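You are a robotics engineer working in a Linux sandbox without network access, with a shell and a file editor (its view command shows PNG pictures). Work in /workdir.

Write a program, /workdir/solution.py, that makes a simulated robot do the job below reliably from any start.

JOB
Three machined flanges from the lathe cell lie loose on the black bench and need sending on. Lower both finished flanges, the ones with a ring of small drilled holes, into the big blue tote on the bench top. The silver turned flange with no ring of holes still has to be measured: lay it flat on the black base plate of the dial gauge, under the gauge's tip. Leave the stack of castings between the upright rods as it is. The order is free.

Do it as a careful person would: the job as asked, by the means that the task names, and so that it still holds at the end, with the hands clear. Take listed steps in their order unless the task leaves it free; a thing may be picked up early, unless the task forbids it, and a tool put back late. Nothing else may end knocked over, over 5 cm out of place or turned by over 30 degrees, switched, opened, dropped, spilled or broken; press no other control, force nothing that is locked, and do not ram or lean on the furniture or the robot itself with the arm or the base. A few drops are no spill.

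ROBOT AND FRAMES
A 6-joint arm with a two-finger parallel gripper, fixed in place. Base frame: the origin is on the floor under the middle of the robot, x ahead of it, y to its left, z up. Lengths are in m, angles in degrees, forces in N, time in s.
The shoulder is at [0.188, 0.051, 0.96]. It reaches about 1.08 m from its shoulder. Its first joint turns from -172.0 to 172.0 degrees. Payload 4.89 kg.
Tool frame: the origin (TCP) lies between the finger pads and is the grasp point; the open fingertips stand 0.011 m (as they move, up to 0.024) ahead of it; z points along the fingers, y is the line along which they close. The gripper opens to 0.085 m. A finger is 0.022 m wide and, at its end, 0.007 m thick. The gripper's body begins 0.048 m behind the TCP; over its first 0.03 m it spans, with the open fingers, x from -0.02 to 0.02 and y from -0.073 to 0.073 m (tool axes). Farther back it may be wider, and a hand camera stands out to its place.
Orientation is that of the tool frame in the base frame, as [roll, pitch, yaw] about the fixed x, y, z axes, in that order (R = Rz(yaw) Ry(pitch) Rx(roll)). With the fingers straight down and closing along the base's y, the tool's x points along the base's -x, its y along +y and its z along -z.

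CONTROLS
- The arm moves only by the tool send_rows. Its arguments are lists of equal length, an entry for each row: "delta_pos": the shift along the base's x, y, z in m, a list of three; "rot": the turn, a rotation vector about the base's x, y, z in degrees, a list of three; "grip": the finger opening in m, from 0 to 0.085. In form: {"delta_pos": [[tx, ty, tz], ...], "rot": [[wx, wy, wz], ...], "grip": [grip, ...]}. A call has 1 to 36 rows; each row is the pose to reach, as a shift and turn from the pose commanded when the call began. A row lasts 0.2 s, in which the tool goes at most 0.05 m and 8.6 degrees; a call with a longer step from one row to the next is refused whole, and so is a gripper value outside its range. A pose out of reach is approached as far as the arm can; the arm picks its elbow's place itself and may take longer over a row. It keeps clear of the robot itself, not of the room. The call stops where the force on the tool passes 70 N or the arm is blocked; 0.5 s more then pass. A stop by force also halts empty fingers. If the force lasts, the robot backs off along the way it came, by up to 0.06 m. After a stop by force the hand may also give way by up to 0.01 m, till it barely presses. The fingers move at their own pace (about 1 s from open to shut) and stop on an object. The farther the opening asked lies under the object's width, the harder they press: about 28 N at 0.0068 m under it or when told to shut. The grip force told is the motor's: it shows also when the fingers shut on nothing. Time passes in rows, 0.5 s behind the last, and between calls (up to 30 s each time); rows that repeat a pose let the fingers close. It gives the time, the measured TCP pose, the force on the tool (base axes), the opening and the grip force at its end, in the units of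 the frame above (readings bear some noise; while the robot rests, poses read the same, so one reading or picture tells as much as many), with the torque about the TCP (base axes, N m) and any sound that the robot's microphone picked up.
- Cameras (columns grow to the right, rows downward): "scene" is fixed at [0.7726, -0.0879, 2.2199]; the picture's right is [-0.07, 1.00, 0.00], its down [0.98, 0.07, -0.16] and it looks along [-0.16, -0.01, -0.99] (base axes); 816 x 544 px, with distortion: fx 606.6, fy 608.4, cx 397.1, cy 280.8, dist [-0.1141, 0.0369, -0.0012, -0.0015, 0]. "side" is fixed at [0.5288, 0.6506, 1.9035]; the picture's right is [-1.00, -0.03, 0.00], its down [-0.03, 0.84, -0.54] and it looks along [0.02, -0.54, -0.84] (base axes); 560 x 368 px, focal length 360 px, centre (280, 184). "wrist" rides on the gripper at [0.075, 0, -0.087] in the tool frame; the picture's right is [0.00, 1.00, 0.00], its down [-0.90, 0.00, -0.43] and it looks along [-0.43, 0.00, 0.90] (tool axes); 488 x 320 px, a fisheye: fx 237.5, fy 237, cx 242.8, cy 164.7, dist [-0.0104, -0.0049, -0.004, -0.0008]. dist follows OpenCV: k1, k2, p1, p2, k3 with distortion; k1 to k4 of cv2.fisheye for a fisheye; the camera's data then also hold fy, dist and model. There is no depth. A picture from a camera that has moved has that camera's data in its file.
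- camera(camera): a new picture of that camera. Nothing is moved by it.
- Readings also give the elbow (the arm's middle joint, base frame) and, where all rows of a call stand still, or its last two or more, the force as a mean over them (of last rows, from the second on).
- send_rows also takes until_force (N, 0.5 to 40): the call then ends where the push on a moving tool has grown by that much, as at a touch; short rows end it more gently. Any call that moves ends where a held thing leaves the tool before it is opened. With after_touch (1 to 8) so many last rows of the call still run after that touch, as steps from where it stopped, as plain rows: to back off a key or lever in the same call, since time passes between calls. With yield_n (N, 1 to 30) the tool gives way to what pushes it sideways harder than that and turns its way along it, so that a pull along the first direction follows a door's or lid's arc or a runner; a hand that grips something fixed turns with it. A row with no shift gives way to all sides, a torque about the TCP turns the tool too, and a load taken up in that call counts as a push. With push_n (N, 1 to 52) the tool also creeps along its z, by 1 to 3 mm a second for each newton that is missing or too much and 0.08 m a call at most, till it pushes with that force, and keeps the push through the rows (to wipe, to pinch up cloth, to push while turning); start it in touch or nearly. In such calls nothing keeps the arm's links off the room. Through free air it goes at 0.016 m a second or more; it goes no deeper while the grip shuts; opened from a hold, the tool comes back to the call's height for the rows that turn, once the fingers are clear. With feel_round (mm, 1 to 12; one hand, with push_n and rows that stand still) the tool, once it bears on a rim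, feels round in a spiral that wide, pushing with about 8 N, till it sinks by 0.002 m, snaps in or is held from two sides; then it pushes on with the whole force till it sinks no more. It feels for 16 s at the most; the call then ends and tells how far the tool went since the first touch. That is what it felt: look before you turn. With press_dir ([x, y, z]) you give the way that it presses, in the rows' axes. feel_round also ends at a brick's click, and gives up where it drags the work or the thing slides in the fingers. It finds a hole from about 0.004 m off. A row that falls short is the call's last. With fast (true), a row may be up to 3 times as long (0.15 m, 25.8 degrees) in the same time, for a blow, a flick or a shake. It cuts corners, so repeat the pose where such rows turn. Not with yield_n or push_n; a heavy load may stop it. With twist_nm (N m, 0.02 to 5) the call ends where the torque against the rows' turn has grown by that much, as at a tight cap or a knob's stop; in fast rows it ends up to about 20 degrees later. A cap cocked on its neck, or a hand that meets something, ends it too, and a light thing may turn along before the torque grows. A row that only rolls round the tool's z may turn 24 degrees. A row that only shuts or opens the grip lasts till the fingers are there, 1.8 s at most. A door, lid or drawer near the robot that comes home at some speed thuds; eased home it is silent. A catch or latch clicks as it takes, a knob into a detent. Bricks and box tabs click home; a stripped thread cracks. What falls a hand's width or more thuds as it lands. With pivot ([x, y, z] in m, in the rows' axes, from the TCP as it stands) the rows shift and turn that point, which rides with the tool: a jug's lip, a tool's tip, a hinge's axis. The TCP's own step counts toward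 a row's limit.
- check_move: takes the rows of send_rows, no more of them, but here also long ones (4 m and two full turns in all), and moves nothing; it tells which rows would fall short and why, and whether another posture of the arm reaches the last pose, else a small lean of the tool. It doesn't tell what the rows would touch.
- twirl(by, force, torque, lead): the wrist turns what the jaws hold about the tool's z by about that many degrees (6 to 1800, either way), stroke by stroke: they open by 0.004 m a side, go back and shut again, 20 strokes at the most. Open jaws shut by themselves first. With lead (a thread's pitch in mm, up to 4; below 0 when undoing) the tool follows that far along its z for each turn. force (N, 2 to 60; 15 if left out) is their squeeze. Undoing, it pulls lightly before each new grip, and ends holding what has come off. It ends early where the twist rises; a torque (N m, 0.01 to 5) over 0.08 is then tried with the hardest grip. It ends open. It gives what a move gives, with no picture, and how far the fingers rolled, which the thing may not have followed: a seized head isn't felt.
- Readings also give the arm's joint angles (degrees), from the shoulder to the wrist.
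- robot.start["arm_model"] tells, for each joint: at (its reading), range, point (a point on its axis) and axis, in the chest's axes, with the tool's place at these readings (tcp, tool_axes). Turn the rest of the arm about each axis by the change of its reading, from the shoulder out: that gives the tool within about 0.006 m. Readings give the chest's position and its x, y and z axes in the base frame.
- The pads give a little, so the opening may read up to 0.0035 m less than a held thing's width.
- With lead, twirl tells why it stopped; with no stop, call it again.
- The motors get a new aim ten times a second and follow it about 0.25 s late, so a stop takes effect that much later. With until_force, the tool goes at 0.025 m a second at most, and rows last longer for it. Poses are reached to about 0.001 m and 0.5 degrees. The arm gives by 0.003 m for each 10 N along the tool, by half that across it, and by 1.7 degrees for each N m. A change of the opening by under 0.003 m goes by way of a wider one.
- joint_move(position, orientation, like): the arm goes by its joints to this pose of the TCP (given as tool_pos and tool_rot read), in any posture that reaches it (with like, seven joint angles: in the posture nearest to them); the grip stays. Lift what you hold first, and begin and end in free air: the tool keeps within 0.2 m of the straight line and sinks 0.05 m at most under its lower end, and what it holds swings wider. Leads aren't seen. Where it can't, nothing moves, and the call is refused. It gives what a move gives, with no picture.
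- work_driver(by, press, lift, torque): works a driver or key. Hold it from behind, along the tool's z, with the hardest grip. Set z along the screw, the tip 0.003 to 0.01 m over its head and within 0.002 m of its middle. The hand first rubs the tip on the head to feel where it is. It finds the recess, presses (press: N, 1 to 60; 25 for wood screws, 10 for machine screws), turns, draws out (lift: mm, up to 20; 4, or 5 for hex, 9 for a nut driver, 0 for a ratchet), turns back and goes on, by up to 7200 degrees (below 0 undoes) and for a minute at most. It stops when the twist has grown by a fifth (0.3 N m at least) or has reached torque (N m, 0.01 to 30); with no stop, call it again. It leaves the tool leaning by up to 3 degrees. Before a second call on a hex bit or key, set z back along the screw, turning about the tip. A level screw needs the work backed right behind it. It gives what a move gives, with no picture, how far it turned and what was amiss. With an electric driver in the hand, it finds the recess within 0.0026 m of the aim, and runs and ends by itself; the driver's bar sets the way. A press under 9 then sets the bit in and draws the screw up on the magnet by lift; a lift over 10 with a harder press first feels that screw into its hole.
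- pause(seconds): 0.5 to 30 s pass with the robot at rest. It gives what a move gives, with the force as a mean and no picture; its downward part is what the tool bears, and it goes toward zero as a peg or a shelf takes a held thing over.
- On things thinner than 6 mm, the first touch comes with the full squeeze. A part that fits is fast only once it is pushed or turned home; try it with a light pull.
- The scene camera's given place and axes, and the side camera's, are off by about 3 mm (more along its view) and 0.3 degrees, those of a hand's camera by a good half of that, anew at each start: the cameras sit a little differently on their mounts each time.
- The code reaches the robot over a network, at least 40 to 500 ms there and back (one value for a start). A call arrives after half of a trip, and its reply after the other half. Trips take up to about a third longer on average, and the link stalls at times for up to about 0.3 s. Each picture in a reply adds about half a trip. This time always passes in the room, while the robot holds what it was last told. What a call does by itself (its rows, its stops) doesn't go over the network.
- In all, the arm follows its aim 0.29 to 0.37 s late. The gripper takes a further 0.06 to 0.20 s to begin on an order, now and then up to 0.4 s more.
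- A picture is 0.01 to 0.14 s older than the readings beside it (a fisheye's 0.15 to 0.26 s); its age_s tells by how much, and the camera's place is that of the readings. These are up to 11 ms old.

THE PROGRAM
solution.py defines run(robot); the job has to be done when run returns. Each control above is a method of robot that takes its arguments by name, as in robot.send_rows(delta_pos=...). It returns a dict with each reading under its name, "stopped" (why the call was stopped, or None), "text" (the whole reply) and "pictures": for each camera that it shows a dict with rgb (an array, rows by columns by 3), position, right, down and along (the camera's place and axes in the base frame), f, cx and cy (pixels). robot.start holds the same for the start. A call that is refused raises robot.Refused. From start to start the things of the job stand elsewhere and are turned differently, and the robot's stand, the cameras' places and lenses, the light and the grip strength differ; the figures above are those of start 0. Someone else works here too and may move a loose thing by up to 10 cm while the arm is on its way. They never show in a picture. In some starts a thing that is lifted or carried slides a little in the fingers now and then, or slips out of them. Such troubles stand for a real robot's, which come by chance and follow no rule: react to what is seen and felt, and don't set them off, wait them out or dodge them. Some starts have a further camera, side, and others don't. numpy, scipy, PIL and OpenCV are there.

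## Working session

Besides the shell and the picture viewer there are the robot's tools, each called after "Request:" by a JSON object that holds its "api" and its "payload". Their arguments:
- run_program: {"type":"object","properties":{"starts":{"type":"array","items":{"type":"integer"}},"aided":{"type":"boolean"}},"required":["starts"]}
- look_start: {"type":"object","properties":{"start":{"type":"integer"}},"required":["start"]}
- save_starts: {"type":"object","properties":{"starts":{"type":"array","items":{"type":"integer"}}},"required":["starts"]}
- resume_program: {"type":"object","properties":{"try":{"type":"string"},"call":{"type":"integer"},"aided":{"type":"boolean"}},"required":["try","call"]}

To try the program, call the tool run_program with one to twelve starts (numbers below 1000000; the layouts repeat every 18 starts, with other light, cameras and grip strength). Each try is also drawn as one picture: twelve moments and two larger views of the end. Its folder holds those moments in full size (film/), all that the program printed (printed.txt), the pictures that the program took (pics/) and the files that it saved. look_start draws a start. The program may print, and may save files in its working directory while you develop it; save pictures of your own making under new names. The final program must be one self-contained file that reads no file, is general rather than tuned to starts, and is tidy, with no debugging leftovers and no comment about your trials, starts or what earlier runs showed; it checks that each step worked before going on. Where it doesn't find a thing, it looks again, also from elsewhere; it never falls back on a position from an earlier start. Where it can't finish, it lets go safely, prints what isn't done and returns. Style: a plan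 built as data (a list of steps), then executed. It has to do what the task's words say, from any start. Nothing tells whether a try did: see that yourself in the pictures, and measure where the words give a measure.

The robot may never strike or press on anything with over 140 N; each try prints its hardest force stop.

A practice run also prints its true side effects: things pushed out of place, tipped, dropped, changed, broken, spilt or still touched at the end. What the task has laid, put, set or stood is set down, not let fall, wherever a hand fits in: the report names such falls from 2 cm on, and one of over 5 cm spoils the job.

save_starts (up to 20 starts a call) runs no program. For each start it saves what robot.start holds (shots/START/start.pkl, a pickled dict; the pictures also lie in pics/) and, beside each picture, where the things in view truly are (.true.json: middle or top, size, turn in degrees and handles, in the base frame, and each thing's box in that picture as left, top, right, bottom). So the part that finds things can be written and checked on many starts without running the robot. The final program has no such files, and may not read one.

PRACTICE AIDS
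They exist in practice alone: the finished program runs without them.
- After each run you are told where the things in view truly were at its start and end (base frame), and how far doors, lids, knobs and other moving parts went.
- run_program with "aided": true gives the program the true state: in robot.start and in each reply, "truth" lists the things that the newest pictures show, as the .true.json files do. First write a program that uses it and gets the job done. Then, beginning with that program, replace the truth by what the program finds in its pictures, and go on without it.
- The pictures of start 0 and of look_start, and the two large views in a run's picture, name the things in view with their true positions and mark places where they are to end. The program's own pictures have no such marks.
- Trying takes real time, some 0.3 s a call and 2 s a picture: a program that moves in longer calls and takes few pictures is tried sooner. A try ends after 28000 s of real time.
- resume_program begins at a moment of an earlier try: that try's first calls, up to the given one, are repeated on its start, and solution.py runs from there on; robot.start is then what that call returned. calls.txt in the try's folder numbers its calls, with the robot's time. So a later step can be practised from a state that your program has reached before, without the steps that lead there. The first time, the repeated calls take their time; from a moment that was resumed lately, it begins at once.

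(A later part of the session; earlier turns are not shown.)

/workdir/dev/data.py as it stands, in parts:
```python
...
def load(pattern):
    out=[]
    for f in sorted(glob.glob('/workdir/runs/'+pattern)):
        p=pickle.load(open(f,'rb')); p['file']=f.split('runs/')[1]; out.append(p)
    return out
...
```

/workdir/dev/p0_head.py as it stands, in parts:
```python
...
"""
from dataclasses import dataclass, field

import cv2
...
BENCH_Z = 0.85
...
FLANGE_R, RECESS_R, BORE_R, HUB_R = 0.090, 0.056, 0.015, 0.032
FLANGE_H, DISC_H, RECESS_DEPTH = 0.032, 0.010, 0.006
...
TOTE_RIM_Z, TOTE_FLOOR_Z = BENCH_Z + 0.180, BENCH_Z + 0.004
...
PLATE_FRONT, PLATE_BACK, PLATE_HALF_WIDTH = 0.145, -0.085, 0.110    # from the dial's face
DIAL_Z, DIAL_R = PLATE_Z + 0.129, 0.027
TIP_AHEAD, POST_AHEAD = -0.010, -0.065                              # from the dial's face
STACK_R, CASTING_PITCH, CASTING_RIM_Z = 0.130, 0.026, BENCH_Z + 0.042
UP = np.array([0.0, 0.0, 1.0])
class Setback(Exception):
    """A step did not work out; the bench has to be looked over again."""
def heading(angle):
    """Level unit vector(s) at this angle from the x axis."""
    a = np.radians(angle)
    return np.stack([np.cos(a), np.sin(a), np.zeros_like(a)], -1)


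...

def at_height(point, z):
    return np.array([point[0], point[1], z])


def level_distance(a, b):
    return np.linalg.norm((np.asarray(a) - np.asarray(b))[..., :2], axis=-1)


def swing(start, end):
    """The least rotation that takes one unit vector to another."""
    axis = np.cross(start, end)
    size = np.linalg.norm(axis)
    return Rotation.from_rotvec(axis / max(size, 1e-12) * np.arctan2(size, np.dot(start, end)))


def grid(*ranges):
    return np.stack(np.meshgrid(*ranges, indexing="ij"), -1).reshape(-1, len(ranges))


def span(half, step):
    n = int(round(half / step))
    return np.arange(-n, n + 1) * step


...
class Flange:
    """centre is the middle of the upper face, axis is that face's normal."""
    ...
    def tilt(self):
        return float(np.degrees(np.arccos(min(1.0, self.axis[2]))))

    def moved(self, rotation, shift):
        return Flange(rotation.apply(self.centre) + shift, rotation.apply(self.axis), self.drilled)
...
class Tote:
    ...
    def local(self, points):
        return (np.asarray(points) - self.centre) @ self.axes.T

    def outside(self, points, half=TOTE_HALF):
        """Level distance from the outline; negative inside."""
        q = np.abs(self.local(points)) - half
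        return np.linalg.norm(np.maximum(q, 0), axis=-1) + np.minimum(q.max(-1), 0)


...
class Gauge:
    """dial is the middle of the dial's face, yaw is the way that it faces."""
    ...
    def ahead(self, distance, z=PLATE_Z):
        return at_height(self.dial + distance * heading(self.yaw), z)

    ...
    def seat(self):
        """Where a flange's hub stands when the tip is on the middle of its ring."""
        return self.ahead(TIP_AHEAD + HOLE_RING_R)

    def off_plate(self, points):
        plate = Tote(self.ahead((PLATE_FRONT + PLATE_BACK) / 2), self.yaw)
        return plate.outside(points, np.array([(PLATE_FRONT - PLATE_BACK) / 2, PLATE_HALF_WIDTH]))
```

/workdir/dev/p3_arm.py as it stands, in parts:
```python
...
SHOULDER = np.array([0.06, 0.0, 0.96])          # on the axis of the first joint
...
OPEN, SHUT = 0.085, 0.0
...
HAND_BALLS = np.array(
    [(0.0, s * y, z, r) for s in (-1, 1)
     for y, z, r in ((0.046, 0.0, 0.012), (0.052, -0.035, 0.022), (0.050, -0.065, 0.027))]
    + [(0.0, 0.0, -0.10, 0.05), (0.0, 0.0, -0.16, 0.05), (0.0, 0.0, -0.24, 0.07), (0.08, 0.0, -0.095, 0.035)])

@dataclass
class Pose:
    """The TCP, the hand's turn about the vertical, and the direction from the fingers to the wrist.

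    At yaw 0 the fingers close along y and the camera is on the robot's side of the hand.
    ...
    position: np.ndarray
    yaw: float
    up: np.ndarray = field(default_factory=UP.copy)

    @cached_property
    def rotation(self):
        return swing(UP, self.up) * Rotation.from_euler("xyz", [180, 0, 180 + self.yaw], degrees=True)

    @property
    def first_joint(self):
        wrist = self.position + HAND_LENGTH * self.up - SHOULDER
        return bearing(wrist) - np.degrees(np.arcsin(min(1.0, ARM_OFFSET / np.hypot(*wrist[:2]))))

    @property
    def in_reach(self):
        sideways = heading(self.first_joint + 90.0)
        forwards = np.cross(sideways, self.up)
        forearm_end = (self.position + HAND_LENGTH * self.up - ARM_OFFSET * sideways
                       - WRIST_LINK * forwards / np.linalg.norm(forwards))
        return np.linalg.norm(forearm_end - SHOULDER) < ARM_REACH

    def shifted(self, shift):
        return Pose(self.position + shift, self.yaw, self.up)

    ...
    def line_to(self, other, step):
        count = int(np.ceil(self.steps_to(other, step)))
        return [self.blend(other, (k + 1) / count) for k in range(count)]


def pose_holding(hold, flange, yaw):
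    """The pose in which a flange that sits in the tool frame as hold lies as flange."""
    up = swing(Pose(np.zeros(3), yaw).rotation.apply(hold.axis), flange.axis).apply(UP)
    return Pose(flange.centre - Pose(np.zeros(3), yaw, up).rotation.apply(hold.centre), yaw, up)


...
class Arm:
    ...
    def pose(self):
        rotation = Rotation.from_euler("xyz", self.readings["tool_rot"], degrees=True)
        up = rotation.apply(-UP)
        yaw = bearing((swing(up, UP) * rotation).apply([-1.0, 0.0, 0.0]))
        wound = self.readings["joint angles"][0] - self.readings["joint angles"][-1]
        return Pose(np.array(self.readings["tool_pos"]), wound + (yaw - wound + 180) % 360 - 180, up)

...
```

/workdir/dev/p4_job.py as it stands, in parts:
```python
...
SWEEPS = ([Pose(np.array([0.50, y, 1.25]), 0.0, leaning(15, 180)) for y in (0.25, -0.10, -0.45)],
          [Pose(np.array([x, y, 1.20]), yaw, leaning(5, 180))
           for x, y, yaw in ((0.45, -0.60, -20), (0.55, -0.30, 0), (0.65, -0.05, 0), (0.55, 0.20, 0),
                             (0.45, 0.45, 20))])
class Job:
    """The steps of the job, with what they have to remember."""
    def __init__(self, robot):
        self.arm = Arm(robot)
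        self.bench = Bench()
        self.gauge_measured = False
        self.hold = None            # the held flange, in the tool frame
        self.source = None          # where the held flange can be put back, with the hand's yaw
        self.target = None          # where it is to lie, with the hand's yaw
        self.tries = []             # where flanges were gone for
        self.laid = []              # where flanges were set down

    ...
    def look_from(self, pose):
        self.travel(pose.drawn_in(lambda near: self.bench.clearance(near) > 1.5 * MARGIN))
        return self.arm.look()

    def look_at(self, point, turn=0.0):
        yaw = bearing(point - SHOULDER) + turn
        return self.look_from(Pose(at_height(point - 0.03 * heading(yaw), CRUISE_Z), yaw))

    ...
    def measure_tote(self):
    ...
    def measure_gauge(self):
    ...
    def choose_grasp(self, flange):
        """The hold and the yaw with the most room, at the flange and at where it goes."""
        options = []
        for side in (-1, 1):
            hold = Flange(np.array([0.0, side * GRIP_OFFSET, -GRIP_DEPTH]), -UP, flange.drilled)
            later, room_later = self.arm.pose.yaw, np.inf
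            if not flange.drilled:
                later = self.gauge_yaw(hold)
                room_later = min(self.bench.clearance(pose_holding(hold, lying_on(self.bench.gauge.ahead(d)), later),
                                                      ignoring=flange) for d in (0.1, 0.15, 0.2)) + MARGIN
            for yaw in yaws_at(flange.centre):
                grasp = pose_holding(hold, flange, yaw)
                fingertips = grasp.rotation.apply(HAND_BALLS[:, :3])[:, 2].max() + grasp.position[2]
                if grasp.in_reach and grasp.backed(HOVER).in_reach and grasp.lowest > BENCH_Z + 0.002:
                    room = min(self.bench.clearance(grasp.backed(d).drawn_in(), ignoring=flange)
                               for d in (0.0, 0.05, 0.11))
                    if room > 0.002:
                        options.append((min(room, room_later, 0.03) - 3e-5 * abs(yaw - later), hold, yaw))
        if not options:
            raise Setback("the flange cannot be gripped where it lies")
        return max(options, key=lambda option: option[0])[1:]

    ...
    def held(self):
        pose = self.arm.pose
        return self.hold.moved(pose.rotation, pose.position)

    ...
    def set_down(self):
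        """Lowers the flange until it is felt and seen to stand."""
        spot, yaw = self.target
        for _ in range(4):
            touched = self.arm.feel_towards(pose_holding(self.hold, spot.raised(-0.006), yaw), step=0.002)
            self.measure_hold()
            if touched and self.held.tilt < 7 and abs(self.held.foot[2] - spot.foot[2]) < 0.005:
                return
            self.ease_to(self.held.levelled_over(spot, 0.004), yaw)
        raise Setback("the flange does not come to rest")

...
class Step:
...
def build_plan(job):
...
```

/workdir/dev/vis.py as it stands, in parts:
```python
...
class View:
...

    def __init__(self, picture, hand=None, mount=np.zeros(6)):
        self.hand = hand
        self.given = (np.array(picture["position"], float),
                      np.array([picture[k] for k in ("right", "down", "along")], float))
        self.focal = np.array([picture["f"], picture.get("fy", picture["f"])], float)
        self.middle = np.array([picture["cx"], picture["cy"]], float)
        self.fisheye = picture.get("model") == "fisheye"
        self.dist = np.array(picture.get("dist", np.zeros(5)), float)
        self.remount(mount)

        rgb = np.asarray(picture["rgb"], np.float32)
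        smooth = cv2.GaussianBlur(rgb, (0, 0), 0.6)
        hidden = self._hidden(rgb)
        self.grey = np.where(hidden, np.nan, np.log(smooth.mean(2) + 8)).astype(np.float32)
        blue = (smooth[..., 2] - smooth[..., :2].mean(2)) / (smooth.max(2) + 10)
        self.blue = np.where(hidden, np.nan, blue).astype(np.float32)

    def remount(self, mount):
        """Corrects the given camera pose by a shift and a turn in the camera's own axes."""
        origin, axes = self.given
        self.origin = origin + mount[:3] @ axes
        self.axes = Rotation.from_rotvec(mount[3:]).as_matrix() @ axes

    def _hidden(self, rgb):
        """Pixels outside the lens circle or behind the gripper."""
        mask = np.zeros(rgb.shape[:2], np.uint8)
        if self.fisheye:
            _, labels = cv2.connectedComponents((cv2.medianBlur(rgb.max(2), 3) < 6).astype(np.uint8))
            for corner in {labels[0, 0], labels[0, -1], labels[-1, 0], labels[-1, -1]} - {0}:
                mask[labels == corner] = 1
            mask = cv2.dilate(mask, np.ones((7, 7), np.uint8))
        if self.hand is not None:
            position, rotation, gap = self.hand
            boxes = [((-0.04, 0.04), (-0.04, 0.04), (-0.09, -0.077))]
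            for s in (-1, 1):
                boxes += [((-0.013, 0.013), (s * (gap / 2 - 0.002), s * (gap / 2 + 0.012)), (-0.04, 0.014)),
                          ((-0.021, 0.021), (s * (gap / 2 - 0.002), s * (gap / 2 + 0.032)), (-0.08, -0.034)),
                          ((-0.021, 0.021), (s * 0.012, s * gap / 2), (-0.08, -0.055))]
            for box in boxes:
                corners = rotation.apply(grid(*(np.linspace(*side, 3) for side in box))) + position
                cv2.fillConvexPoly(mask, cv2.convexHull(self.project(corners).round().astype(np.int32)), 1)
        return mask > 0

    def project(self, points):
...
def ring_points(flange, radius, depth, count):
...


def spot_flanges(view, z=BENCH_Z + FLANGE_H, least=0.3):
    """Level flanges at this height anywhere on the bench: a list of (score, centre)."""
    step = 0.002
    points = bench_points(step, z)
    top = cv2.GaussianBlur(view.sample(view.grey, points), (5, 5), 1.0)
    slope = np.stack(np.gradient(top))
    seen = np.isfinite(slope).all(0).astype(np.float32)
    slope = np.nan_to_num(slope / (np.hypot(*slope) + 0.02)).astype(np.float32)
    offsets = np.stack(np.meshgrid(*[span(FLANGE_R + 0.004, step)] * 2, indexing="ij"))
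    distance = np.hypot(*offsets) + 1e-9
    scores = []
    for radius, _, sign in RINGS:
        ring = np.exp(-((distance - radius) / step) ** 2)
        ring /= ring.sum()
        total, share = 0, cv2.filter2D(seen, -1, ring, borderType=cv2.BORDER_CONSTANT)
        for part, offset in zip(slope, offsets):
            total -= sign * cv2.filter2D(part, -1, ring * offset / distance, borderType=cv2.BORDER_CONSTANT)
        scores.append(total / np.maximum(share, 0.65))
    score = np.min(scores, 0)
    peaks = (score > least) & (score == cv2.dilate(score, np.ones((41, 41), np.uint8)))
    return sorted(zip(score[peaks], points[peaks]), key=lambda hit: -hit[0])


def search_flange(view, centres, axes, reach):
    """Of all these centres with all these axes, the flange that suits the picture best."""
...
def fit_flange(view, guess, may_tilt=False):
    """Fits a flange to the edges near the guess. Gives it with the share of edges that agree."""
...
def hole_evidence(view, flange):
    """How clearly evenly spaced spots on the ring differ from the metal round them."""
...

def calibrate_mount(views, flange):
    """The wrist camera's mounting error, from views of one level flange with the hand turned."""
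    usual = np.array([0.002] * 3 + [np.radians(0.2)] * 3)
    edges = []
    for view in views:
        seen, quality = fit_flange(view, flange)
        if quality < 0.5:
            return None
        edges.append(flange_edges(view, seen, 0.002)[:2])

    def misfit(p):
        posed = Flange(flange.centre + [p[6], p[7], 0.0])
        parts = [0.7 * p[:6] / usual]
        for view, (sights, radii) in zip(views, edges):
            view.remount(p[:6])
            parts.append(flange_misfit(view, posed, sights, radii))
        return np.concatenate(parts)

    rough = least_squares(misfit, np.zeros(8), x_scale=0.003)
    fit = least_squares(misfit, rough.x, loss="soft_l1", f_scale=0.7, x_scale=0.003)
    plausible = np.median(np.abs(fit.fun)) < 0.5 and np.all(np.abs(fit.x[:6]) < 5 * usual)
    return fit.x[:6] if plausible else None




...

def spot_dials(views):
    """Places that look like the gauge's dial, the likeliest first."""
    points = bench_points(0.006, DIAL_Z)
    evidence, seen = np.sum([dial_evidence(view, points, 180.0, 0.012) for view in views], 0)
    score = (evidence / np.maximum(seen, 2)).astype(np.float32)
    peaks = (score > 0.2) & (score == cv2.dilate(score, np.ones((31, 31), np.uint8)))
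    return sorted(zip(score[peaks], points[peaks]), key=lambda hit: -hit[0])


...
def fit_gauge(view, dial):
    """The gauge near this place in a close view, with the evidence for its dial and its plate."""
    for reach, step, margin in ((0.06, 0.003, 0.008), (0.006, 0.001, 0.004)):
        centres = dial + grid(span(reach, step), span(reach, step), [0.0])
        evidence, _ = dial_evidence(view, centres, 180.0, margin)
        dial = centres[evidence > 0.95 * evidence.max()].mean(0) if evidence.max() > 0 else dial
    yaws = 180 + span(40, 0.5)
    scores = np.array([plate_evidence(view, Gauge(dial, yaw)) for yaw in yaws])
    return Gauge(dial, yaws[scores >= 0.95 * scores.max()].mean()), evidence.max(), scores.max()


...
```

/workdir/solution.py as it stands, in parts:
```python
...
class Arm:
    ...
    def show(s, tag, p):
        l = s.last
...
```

```bash
cd /workdir/dev; python3 - <<'EOF'
def sub(f,a,b,n=1):
    s=open(f).read(); assert s.count(a)>=1,(f,a); open(f,'w').write(s.replace(a,b) if n==0 else s.replace(a,b,n))
sub('p0_head.py','from dataclasses import dataclass, field\n','from contextlib import suppress\nfrom dataclasses import dataclass, field\nfrom functools import cached_property\nfrom typing import Callable\n')
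sub('p0_head.py','def at_height(','''def leaning(angle, towards):
    """The unit vector that leans from the vertical by this angle, towards this heading."""
    return np.cos(np.radians(angle)) * UP + np.sin(np.radians(angle)) * heading(towards)


def angle_between(a, b):
    return float(np.degrees(np.arccos(np.clip(np.dot(a, b), -1.0, 1.0))))


def at_height(''')
sub('p0_head.py','''        return float(np.degrees(np.arccos(min(1.0, self.axis[2]))))

''','''        return angle_between(self.axis, UP)

    @property
    def foot(self):
        """The middle of the hub's underside."""
        return self.centre - FLANGE_H * self.axis

    @property
    def top(self):
        return self.centre[2] + FLANGE_R * np.hypot(*self.axis[:2])

    def raised(self, height):
        return Flange(self.centre + height * UP, self.axis, self.drilled)

''')
sub('p0_head.py','''

@dataclass
class Tote:''','''

def lying_on(point):
    return Flange(point + FLANGE_H * UP)


@dataclass
class Tote:''')
sub('p0_head.py','''        """Level distance from the outline; negative inside."""
        q = np.abs(self.local(points)) - half
        return np.linalg.norm(np.maximum(q, 0), axis=-1) + np.minimum(q.max(-1), 0)
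''','''        return off_rectangle(points, self.centre, self.yaw, half)
''')
sub('p0_head.py','def swing(','''def off_rectangle(points, centre, yaw, half):
    """Level distance from a rectangle's outline; negative inside."""
    q = np.abs((points - centre) @ heading(np.array([yaw, yaw + 90.0])).T) - half
    return np.linalg.norm(np.maximum(q, 0), axis=-1) + np.minimum(q.max(-1), 0)


def swing(''')
sub('p0_head.py','''        plate = Tote(self.ahead((PLATE_FRONT + PLATE_BACK) / 2), self.yaw)
        return plate.outside(points, np.array([(PLATE_FRONT - PLATE_BACK) / 2, PLATE_HALF_WIDTH]))
''','''        half = ((PLATE_FRONT - PLATE_BACK) / 2, PLATE_HALF_WIDTH)
        return off_rectangle(points, self.ahead((PLATE_FRONT + PLATE_BACK) / 2), self.yaw, half)

    def off_column(self, points):
        """Level distance from the dial, its holder and the post."""
        return off_rectangle(points, self.ahead(PLATE_BACK / 2), self.yaw, (-PLATE_BACK / 2, DIAL_R))
''')
sub('p0_head.py','TIP_AHEAD, POST_AHEAD = -0.010, -0.065                              # from','TIP_AHEAD = -0.010                                                  # from')
sub('p1_vision.py','hand=None, mount=np.zeros(6)):','hand=None, mount=None):')
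sub('p1_vision.py','        self.remount(mount)\n','        self.remount(np.zeros(6) if mount is None else mount)\n')
sub('p1_vision.py','''                corners = rotation.apply(grid(*(np.linspace(*side, 3) for side in box))) + position
                cv2.fillConvexPoly(mask, cv2.convexHull(self.project(corners).round().astype(np.int32)), 1)
        return mask > 0
''','''                self._cover(mask, rotation.apply(grid(*(np.linspace(*side, 3) for side in box))) + position)
        return mask > 0

    def _cover(self, mask, points):
        cv2.fillConvexPoly(mask, cv2.convexHull(self.project(points).round().astype(np.int32)), 1)

    def without(self, flange):
        """Blanks out what this flange covers."""
        mask = np.zeros(self.grey.shape, np.uint8)
        self._cover(mask, ring_points(flange, FLANGE_R + 0.004, 0.0, 36)[0])
        self.grey[mask > 0] = self.blue[mask > 0] = np.nan
        return self
''')
sub('p1_vision.py','def spot_flanges(view, z=BENCH_Z + FLANGE_H, least=0.3):','def spot_flanges(view, z, least=0.3):')
sub('p1_vision.py','def calibrate_mount(views, flange):','''def find_flange(view, near, reach):
    """The flange that shows within this reach of another's place, level or leaning; else None."""
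    tilted = [leaning(tilt, towards) for tilt in (8, 16, 24) for towards in np.arange(0, 360, 240 / tilt ** 0.8)]
    for axes, step, heights in (([near.axis], 0.004, [0.0]), ([UP] + tilted, 0.008, [-0.012, 0.0, 0.012, 0.024])):
        offsets = grid(span(reach, step), span(reach, step), heights)
        centres = near.centre + offsets[np.hypot(*offsets.T[:2]) < reach + step]
        flange, quality = fit_flange(view, search_flange(view, centres, axes, 0.75 * step), may_tilt=True)
        if quality > 0.5:
            if flange.tilt < 2:
                flange, _ = fit_flange(view, Flange(flange.centre))
            flange.drilled = bool(hole_evidence(view, flange) > 0.5)
            return flange
        reach = min(reach, 0.04)
    return None


def find_held_flange(view, expected):
    """The flange in the fingers, which may have slid and turned there; else None."""
    flange, quality = fit_flange(view, expected, may_tilt=True)
    if quality < 0.7:
        _, rotation, _ = view.hand
        centres = expected.centre + rotation.apply(grid(span(0.016, 0.004), span(0.004, 0.004), span(0.016, 0.004)))
        turns = Rotation.from_rotvec(rotation.apply(grid(span(16, 4), span(16, 4), [0.0])), degrees=True)
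        slid = fit_flange(view, search_flange(view, centres, turns.apply(expected.axis), 0.003), may_tilt=True)
        flange, quality = max((flange, quality), slid, key=lambda fit: fit[1])
    return Flange(flange.centre, flange.axis, expected.drilled) if quality > 0.4 else None


def calibrate_mount(views, place):''')
sub('p1_vision.py','''        seen, quality = fit_flange(view, flange)
        if quality < 0.5:
            return None
''','''        seen = find_flange(view, Flange(place), 0.03)
        if not seen or seen.tilt > 0 or abs(seen.centre[2] - place[2]) > 0.01:
            return None
''')
sub('p1_vision.py','posed = Flange(flange.centre + [p[6], p[7], 0.0])','posed = Flange(place + [p[6], p[7], 0.0])')
sub('p1_vision.py','from views of one level flange with','from views of one level flange at about this place, with')
sub('p2_find.py','''def spot_dials(views):
    """Places that look like the gauge's dial, the likeliest first."""''','''def spot_dial(views):
    """The place that looks most like the gauge's dial, with a score up to 1."""''')
sub('p2_find.py','''    score = (evidence / np.maximum(seen, 2)).astype(np.float32)
    peaks = (score > 0.2) & (score == cv2.dilate(score, np.ones((31, 31), np.uint8)))
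    return sorted(zip(score[peaks], points[peaks]), key=lambda hit: -hit[0])
''','''    score = evidence / np.maximum(seen, 2)
    return score.max(), points.reshape(-1, 3)[score.argmax()]
''')
sub('p2_find.py','evidence.max(), scores.max()','min(evidence.max(), scores.max())')
sub('p2_find.py','with the evidence for its dial and its plate','with the lesser evidence for its dial and its plate')
sub('p3_arm.py','''    def shifted(self''','''    @property
    def lowest(self):
        """The height of the lowest corner of the open fingertips."""
        return self.position[2] + self.rotation.apply(grid((-0.011, 0.011), (-0.05, 0.05), (0.011,)))[:, 2].min()

    def shifted(self''')
sub('p4_job.py','''                fingertips = grasp.rotation.apply(HAND_BALLS[:, :3])[:, 2].max() + grasp.position[2]
''','')
sub('p4_job.py','self.held.levelled_over(spot, 0.004)','spot.raised(0.004)')
sub('p4_job.py','''        self.hold = None
        if self.arm.holding:''','''        self.hold = self.source = None
        if self.arm.holding:''')
EOF
cat > p9_spy.py <<'EOF'


# ==== development only
import pickle as _pk, sys as _sys, time as _time, traceback as _tb
_log = open('log.txt', 'w', buffering=1)
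def _f(x):
    if isinstance(x, Flange): return f"F({np.round(x.centre*1e3,1).tolist()} t{x.tilt:.1f}{' D' if x.drilled else ''})"
    if isinstance(x, Tote): return f"T({np.round(x.centre[:2]*1e3,1).tolist()} {x.yaw:.1f})"
    if isinstance(x, Gauge): return f"G({np.round(x.seat[:2]*1e3,1).tolist()} {x.yaw:.1f})"
    if isinstance(x, (tuple, list)): return '(' + ', '.join(_f(y) for y in x) + ')'
    if isinstance(x, np.ndarray): return str(np.round(x, 4).tolist())
    if isinstance(x, (float, np.floating)): return f'{x:.3f}'
    return str(x)
def _where():
    return '>'.join([f.name for f in _tb.extract_stack() if f.name in vars(Job)])
class _Spy:
    def __init__(s, r): s.r = r; s.start = r.start; s.Refused = r.Refused; s.n = 0; s.k = 0; s.last = dict(r.start)
    def send_rows(s, **kw):
        l = s.r.send_rows(**kw); s.k += 1
        aim = np.array(s.last['tool_pos']) + kw['delta_pos'][-1]; s.last.update(l)
        print(f"#{s.k} {l['time']:.1f} {_where()} n{len(kw['grip'])}{'g' if 'until_force' in kw else ''} {l['tool_pos']} {l['tool_rot']} e{np.round((l['tool_pos']-aim)*1e3,1).tolist()} F{l['ft_force']} gap {l['finger_gap']} {l['grasp_force']} {(l['stopped'] or '')[:70]}{' REACH' if 'out of reach' in l['text'] else ''}", *[x for x in l['text'].split('\n') if 'sound' in x or 'heard' in x], file=_log)
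        return l
    def camera(s, camera):
        l = s.r.camera(camera=camera); s.n += 1; s.k += 1; s.last.update(l)
        _pk.dump(dict(l['pictures'][camera], truth=l.get('truth'), tool_pos=s.last['tool_pos'], tool_rot=s.last['tool_rot'], gap=s.last['finger_gap'], cam=camera), open(f'p{s.n:03d}.pkl', 'wb'))
        print(f"#{s.k} pic {s.n} {camera} {_where()}", [(t['name'][:3], t.get('centre'), t.get('tilt')) for t in l.get('truth') or [] if t['name'][:3] in ('dri', 'tur', 'fin')] or '', file=_log)
        return l
def _wrap(owner, name, show=_f):
    fn = owner[name] if isinstance(owner, dict) else getattr(owner, name)
    def w(*a, **k):
        t = _time.process_time(); r = fn(*a, **k)
        print(f'    {name} -> {show(r)} [{_time.process_time()-t:.1f}s]', file=_log); return r
    owner.__setitem__(name, w) if isinstance(owner, dict) else setattr(owner, name, w)
for _n in ('spot_stack', 'spot_dial', 'spot_tote', 'fit_tote', 'fit_gauge', 'calibrate_mount', 'fit_flange', 'hole_evidence'): _wrap(globals(), _n)
for _n in ('choose_grasp', 'choose_tote_spot', 'waiting'): _wrap(Job, _n)
_mh = Job.measure_hold
def _mh2(self):
    v = _mh(self); print('    hold', np.round(self.hold.centre*1e3, 1).tolist(), np.round(np.degrees(self.hold.axis[:2]), 1).tolist(), file=_log); return v
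Job.measure_hold = _mh2
_init = Setback.__init__
def _sb(self, *a): print('SETBACK', *a, file=_log); _init(self, *a)
Setback.__init__ = _sb
_run = run
def run(robot): _run(_Spy(robot))
EOF
cat > build.sh <<'EOF'
#!/bin/bash
cd /workdir/dev
cat p0_head.py p1_vision.py p2_find.py p3_arm.py p4_job.py > vis.py
if [ "$1" = final ]; then cp vis.py ../solution.py; else cat vis.py p9_spy.py > ../solution.py; fi
python3 -c "import vis" && wc -l ../solution.py
EOF
chmod +x build.sh; ./build.sh
cat > t11.py <<'EOF'
# planner test with a kinematic mock and perfect perception
import vis, json, glob, pickle, sys, time, numpy as np
from vis import *
def layout(s):
    T={}
    for f in glob.glob(f'../shots/{s}/**/*.true.json',recursive=True):
        d=json.load(open(f)); d=d if isinstance(d,list) else d.get('things',d)
        for t in d:
            c=t.get('centre',t.get('top'))
            if c is not None and t['name'][:3]!='cas': T[(t['name'][:3],round(c[0],2),round(c[1],2))]=t
    return list(T.values())
class FakeArm:
    fixed_cameras=[]
    def __init__(s): s.pose=Pose(np.array([0.4,-0.1,1.3]),0.); s.grip=OPEN; s.log=[]; s.minq=0
    @property
    def gap(s): return 0.085 if s.grip else 0.078
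    @property
    def holding(s): return s.grip==SHUT
    def set_fingers(s,g): s.grip=g
    def move(s,*path,step=0.04,**k):
        for p in path:
            for q in s.pose.line_to(p,0.01):
                if not q.in_reach: s.log.append(('reach',q.position.round(3).tolist())); break
                if abs(q.first_joint-q.yaw)>172: s.log.append(('q6',)); break
            s.pose=p
        return False
    def feel_towards(s,p,step=0): s.move(p); return p.position[2]<-1 or s.touch
    touch=False
    def look(s,c=None): return s
    def without(s,f): return s
class J(Job):
    def __init__(s):
        Arm0=vis.Arm; vis.Arm=lambda r:FakeArm(); Job.__init__(s,None); vis.Arm=Arm0
    def measure_hold(s): return s.arm
    def set_down(s): s.arm.move(pose_holding(s.hold,*s.target))
vis.find_flange=lambda v,n,r:Flange(n.centre.copy(),n.axis,n.drilled)
vis.fit_flange=lambda v,f:(f,1.0)
vis.fit_tote=lambda v,t:(t,1.0)
rng=np.random.default_rng(int(sys.argv[1]) if len(sys.argv)>1 else 0)
def trial(s,perturb):
    L=layout(s); j=J(); b=j.bench
    g=np.array([t for t in L if t['name'][:3]=='gau'][0]['top']); b.gauge=Gauge(at_height(g+[0.06,0,0],DIAL_Z),180.); b.stack=at_height(g+[0.035,-0.315,0],BENCH_Z); j.gauge_measured=True
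    t=[t for t in L if t['name'][:3]=='fin'][0]; b.tote=Tote(at_height(t['centre'],TOTE_RIM_Z),t['yaw'])
    b.flanges=[Flange(at_height(t['centre'],0.882),drilled=t['name'][0]=='d') for t in L if t['name'][:3] in('dri','tur')]
    note=''
    if perturb:
        for _ in range(100):
            f=b.flanges[rng.integers(3)]; c=f.centre+rng.uniform(0.05,0.1)*heading(rng.uniform(0,360))
            if all(level_distance(c,o.centre)>0.182 for o in b.flanges if o is not f) and b.tote.outside(c)>0.082 and level_distance(c,b.stack)>0.222 and b.gauge.off_plate(c)>0.092 and c[0]>g[0]-0.385 and c[1]>g[1]-0.52:
                f.centre=c; note=f'{"D" if f.drilled else "P"}{c[:2].round(3)} r{level_distance(c,SHOULDER):.3f}'; break
    t0=time.time(); res='ok'
    try:
        step=Step('survey',None)
        for p in SWEEPS[0]: j.look_from(p)
        for turn in (-80,80): j.look_at(b.flanges[0].centre,turn)
        j.measure_tote(); j.measure_gauge()
        for f in b.flanges: j.look_at(f.centre)
        for step in build_plan(j): step.action(*step.arguments)
        for p in SWEEPS[0]+SWEEPS[1]: j.look_from(p)
    except Setback as e: res=f'{step.text}: {e}'
    if res!='ok' or j.arm.log or not perturb: print(s,note,res,j.arm.log[:3],f'{time.time()-t0:.1f}s',flush=True)
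if __name__=='__main__':
    for s in range(18): trial(s,len(sys.argv)>1)
EOF
python3 t11.py
```

```text
1232 ../solution.py
0  ok [] 3.9s
1  ok [] 3.7s
2  ok [] 3.6s
3  ok [] 3.4s
4  ok [] 3.5s
5  ok [] 3.3s
6  ok [] 3.1s
7  ok [] 3.5s
8  ok [] 3.7s
9  ok [] 2.9s
10  ok [] 3.6s
11  ok [] 3.4s
12  ok [] 3.1s
13  ok [] 2.7s
14  ok [] 3.2s
15  ok [] 3.0s
16  ok [] 2.6s
17  ok [] 2.7s
```

Request:
{"api": "run_program", "payload": {"starts": [0,2,6,3], "aided": true}}

```text
start 0: the program ran to its end; ended at 673 s after 348 calls; force stops 0; side effects: none; picture: runs/007_start0/film.png
truly, at the start (base frame, m): drilled flange middle [0.58, -0.185, 0.866], turned -90.0 degrees; finished parts box middle [0.585, 0.256, 0.94], turned 78.0 degrees; drilled flange middle [0.58, -0.37, 0.866], turned -90.0 degrees; turned flange middle [0.67, -0.64, 0.866], turned 85.0 degrees; gauge table top [0.875, -0.2, 0.89], turned -90.0 degrees
truly, at the end (base frame, m): drilled flange middle [0.64, 0.332, 0.87], turned 15.0 degrees; finished parts box middle [0.585, 0.256, 0.94], turned 78.0 degrees; drilled flange middle [0.531, 0.178, 0.87], turned -95.0 degrees; turned flange middle [0.876, -0.202, 0.906], turned 99.0 degrees; gauge table top [0.875, -0.2, 0.89], turned -90.0 degrees; gauge plunger middle [0.947, -0.2, 1.054], slid to 0.002 (shut 0.0, open 0.018); gauge needle middle [0.933, -0.209, 1.021], turned to 71.0 degrees (shut -5.0, open 660.0); dial gauge middle [0.905, -0.2, 0.98], turned -90.0 degrees; cast flange middle [0.91, -0.515, 1.089], turned 44.0 degrees; cast flange middle [0.91, -0.516, 1.063], turned -23.0 degrees; cast flange middle [0.91, -0.515, 1.115], turned 90.0 degrees; cast flange middle [0.91, -0.515, 1.037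], turned -90.0 degrees; cast flange middle [0.91, -0.516, 1.141], turned 157.0 degrees; cast flange middle [0.909, -0.515, 1.011], turned -136.0 degrees; cast flange middle [0.91, -0.515, 1.167], turned -136.0 degrees; cast flange middle [0.91, -0.516, 0.985], turned 157.0 degrees
truly, parts that move: gauge plunger slides from 0 (shut) to 18 (open) mm: -0 at the start, -0 to 5.8 on the way, 2 at the end; gauge needle turns from -5 (shut) to 660 (open) degrees: -0 at the start, -0 to 71 on the way, 71 at the end
Could not lift a drilled flange: the flange slipped out of the fingers.
Could not lift the plain flange: the flange slipped out of the fingers.
Could not carry the plain flange to the gauge: the flange slipped out of the fingers.
Could not lift the plain flange: the flange slipped out of the fingers.
Could not carry the plain flange to the gauge: the flange slipped out of the fingers.
Done.

start 2: the program ran to its end; ended at 344 s after 166 calls; force stops 0; side effects: none; picture: runs/007_start2/film.png
truly, at the start (base frame, m): drilled flange middle [0.529, -0.049, 0.866], turned -3.0 degrees; finished parts box middle [0.654, 0.283, 0.94], turned 82.0 degrees; drilled flange middle [0.58, -0.27, 0.866], turned -90.0 degrees; turned flange middle [0.545, -0.519, 0.866], turned 65.0 degrees; gauge table top [0.875, -0.1, 0.89], turned -90.0 degrees
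truly, at the end (base frame, m): drilled flange middle [0.701, 0.364, 0.87], turned -14.0 degrees; finished parts box middle [0.654, 0.283, 0.94], turned 82.0 degrees; drilled flange middle [0.606, 0.201, 0.87], turned 74.0 degrees; turned flange middle [0.877, -0.102, 0.906], turned 63.0 degrees; gauge table top [0.875, -0.1, 0.89], turned -90.0 degrees; gauge plunger middle [0.947, -0.1, 1.054], slid to 0.002 (shut 0.0, open 0.018); gauge needle middle [0.933, -0.109, 1.021], turned to 71.0 degrees (shut -5.0, open 660.0); dial gauge middle [0.905, -0.1, 0.98], turned -90.0 degrees; cast flange middle [0.91, -0.415, 1.089], turned 44.0 degrees; cast flange middle [0.91, -0.416, 1.063], turned -23.0 degrees; cast flange middle [0.91, -0.415, 1.115], turned 90.0 degrees; cast flange middle [0.91, -0.415, 1.037], turned -90.0 degrees; cast flange middle [0.91, -0.416, 1.141], turned 157.0 degrees; cast flange middle [0.91, -0.415, 1.011], turned -136.0 degrees; cast flange middle [0.91, -0.415, 1.167], turned -136.0 degrees; cast flange middle [0.911, -0.416, 0.985], turned 157.0 degrees
truly, parts that move: gauge plunger slides from 0 (shut) to 18 (open) mm: -0 at the start, -0 to 5.1 on the way, 2 at the end; gauge needle turns from -5 (shut) to 660 (open) degrees: -0 at the start, -0 to 71 on the way, 71 at the end; parts scale tare button slides from 0 (shut) to 2 (open) mm: -0 at the start, -0 to -0 on the way, -0 at the end
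Could not carry a drilled flange into the tote: the flange slipped out of the fingers.
Done.

start 6: the program ran to its end; ended at 323 s after 134 calls; force stops 0; side effects: none; picture: runs/007_start6/film.png
truly, at the start (base frame, m): drilled flange middle [0.63, -0.185, 0.866], turned -90.0 degrees; finished parts box middle [0.681, 0.142, 0.94], turned 16.0 degrees; drilled flange middle [0.647, -0.423, 0.866], turned 26.0 degrees; turned flange middle [0.684, -0.68, 0.866], turned -168.0 degrees; gauge table top [0.925, -0.2, 0.89], turned -90.0 degrees
truly, at the end (base frame, m): drilled flange middle [0.774, 0.131, 0.87], turned -89.0 degrees; finished parts box middle [0.681, 0.142, 0.94], turned 16.0 degrees; drilled flange middle [0.588, 0.153, 0.87], turned -65.0 degrees; turned flange middle [0.926, -0.202, 0.906], turned -164.0 degrees; gauge table top [0.925, -0.2, 0.89], turned -90.0 degrees; scrubbing brush middle [0.63, 0.703, 0.892], turned -90.0 degrees
truly, parts that move: gauge plunger slides from 0 (shut) to 18 (open) mm: -0 at the start, -0 to 6 on the way, 2 at the end; gauge needle turns from -5 (shut) to 660 (open) degrees: -0 at the start, -0 to 71 on the way, 71 at the end
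Not done: a drilled flange is not in the tote; a drilled flange is not in the tote; the plain flange is not under the gauge.

start 3: the program ran to its end; ended at 254 s after 128 calls; force stops 0; side effects: none; picture: runs/007_start3/film.png
truly, at the start (base frame, m): drilled flange middle [0.63, -0.135, 0.866], turned -90.0 degrees; finished parts box middle [0.7, 0.3, 0.94], turned -139.0 degrees; drilled flange middle [0.716, -0.357, 0.866], turned 13.0 degrees; turned flange middle [0.59, -0.62, 0.866], turned -101.0 degrees; gauge table top [0.925, -0.15, 0.89], turned -90.0 degrees
truly, at the end (base frame, m): drilled flange middle [0.659, 0.214, 0.87], turned -85.0 degrees; finished parts box middle [0.7, 0.3, 0.94], turned -139.0 degrees; drilled flange middle [0.741, 0.385, 0.87], turned 161.0 degrees; turned flange middle [0.928, -0.152, 0.906], turned -102.0 degrees; gauge table top [0.925, -0.15, 0.89], turned -90.0 degrees
truly, parts that move: gauge plunger slides from 0 (shut) to 18 (open) mm: -0 at the start, -0 to 4.4 on the way, 2 at the end; gauge needle turns from -5 (shut) to 660 (open) degrees: -0 at the start, -0 to 71 on the way, 71 at the end; parts scale tare button slides from 0 (shut) to 2 (open) mm: -0 at the start, -0 to -0 on the way, -0 at the end
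Not done: a drilled flange is not in the tote; a drilled flange is not in the tote; the plain flange is not under the gauge.
```

```bash
cd /workdir/dev; for k in 1 2 3 4; do python3 t11.py $k; done
```

```text
6 P[ 0.78  -0.704] r1.007 grip the plain flange: the flange cannot be gripped where it lies [] 2.4s
```

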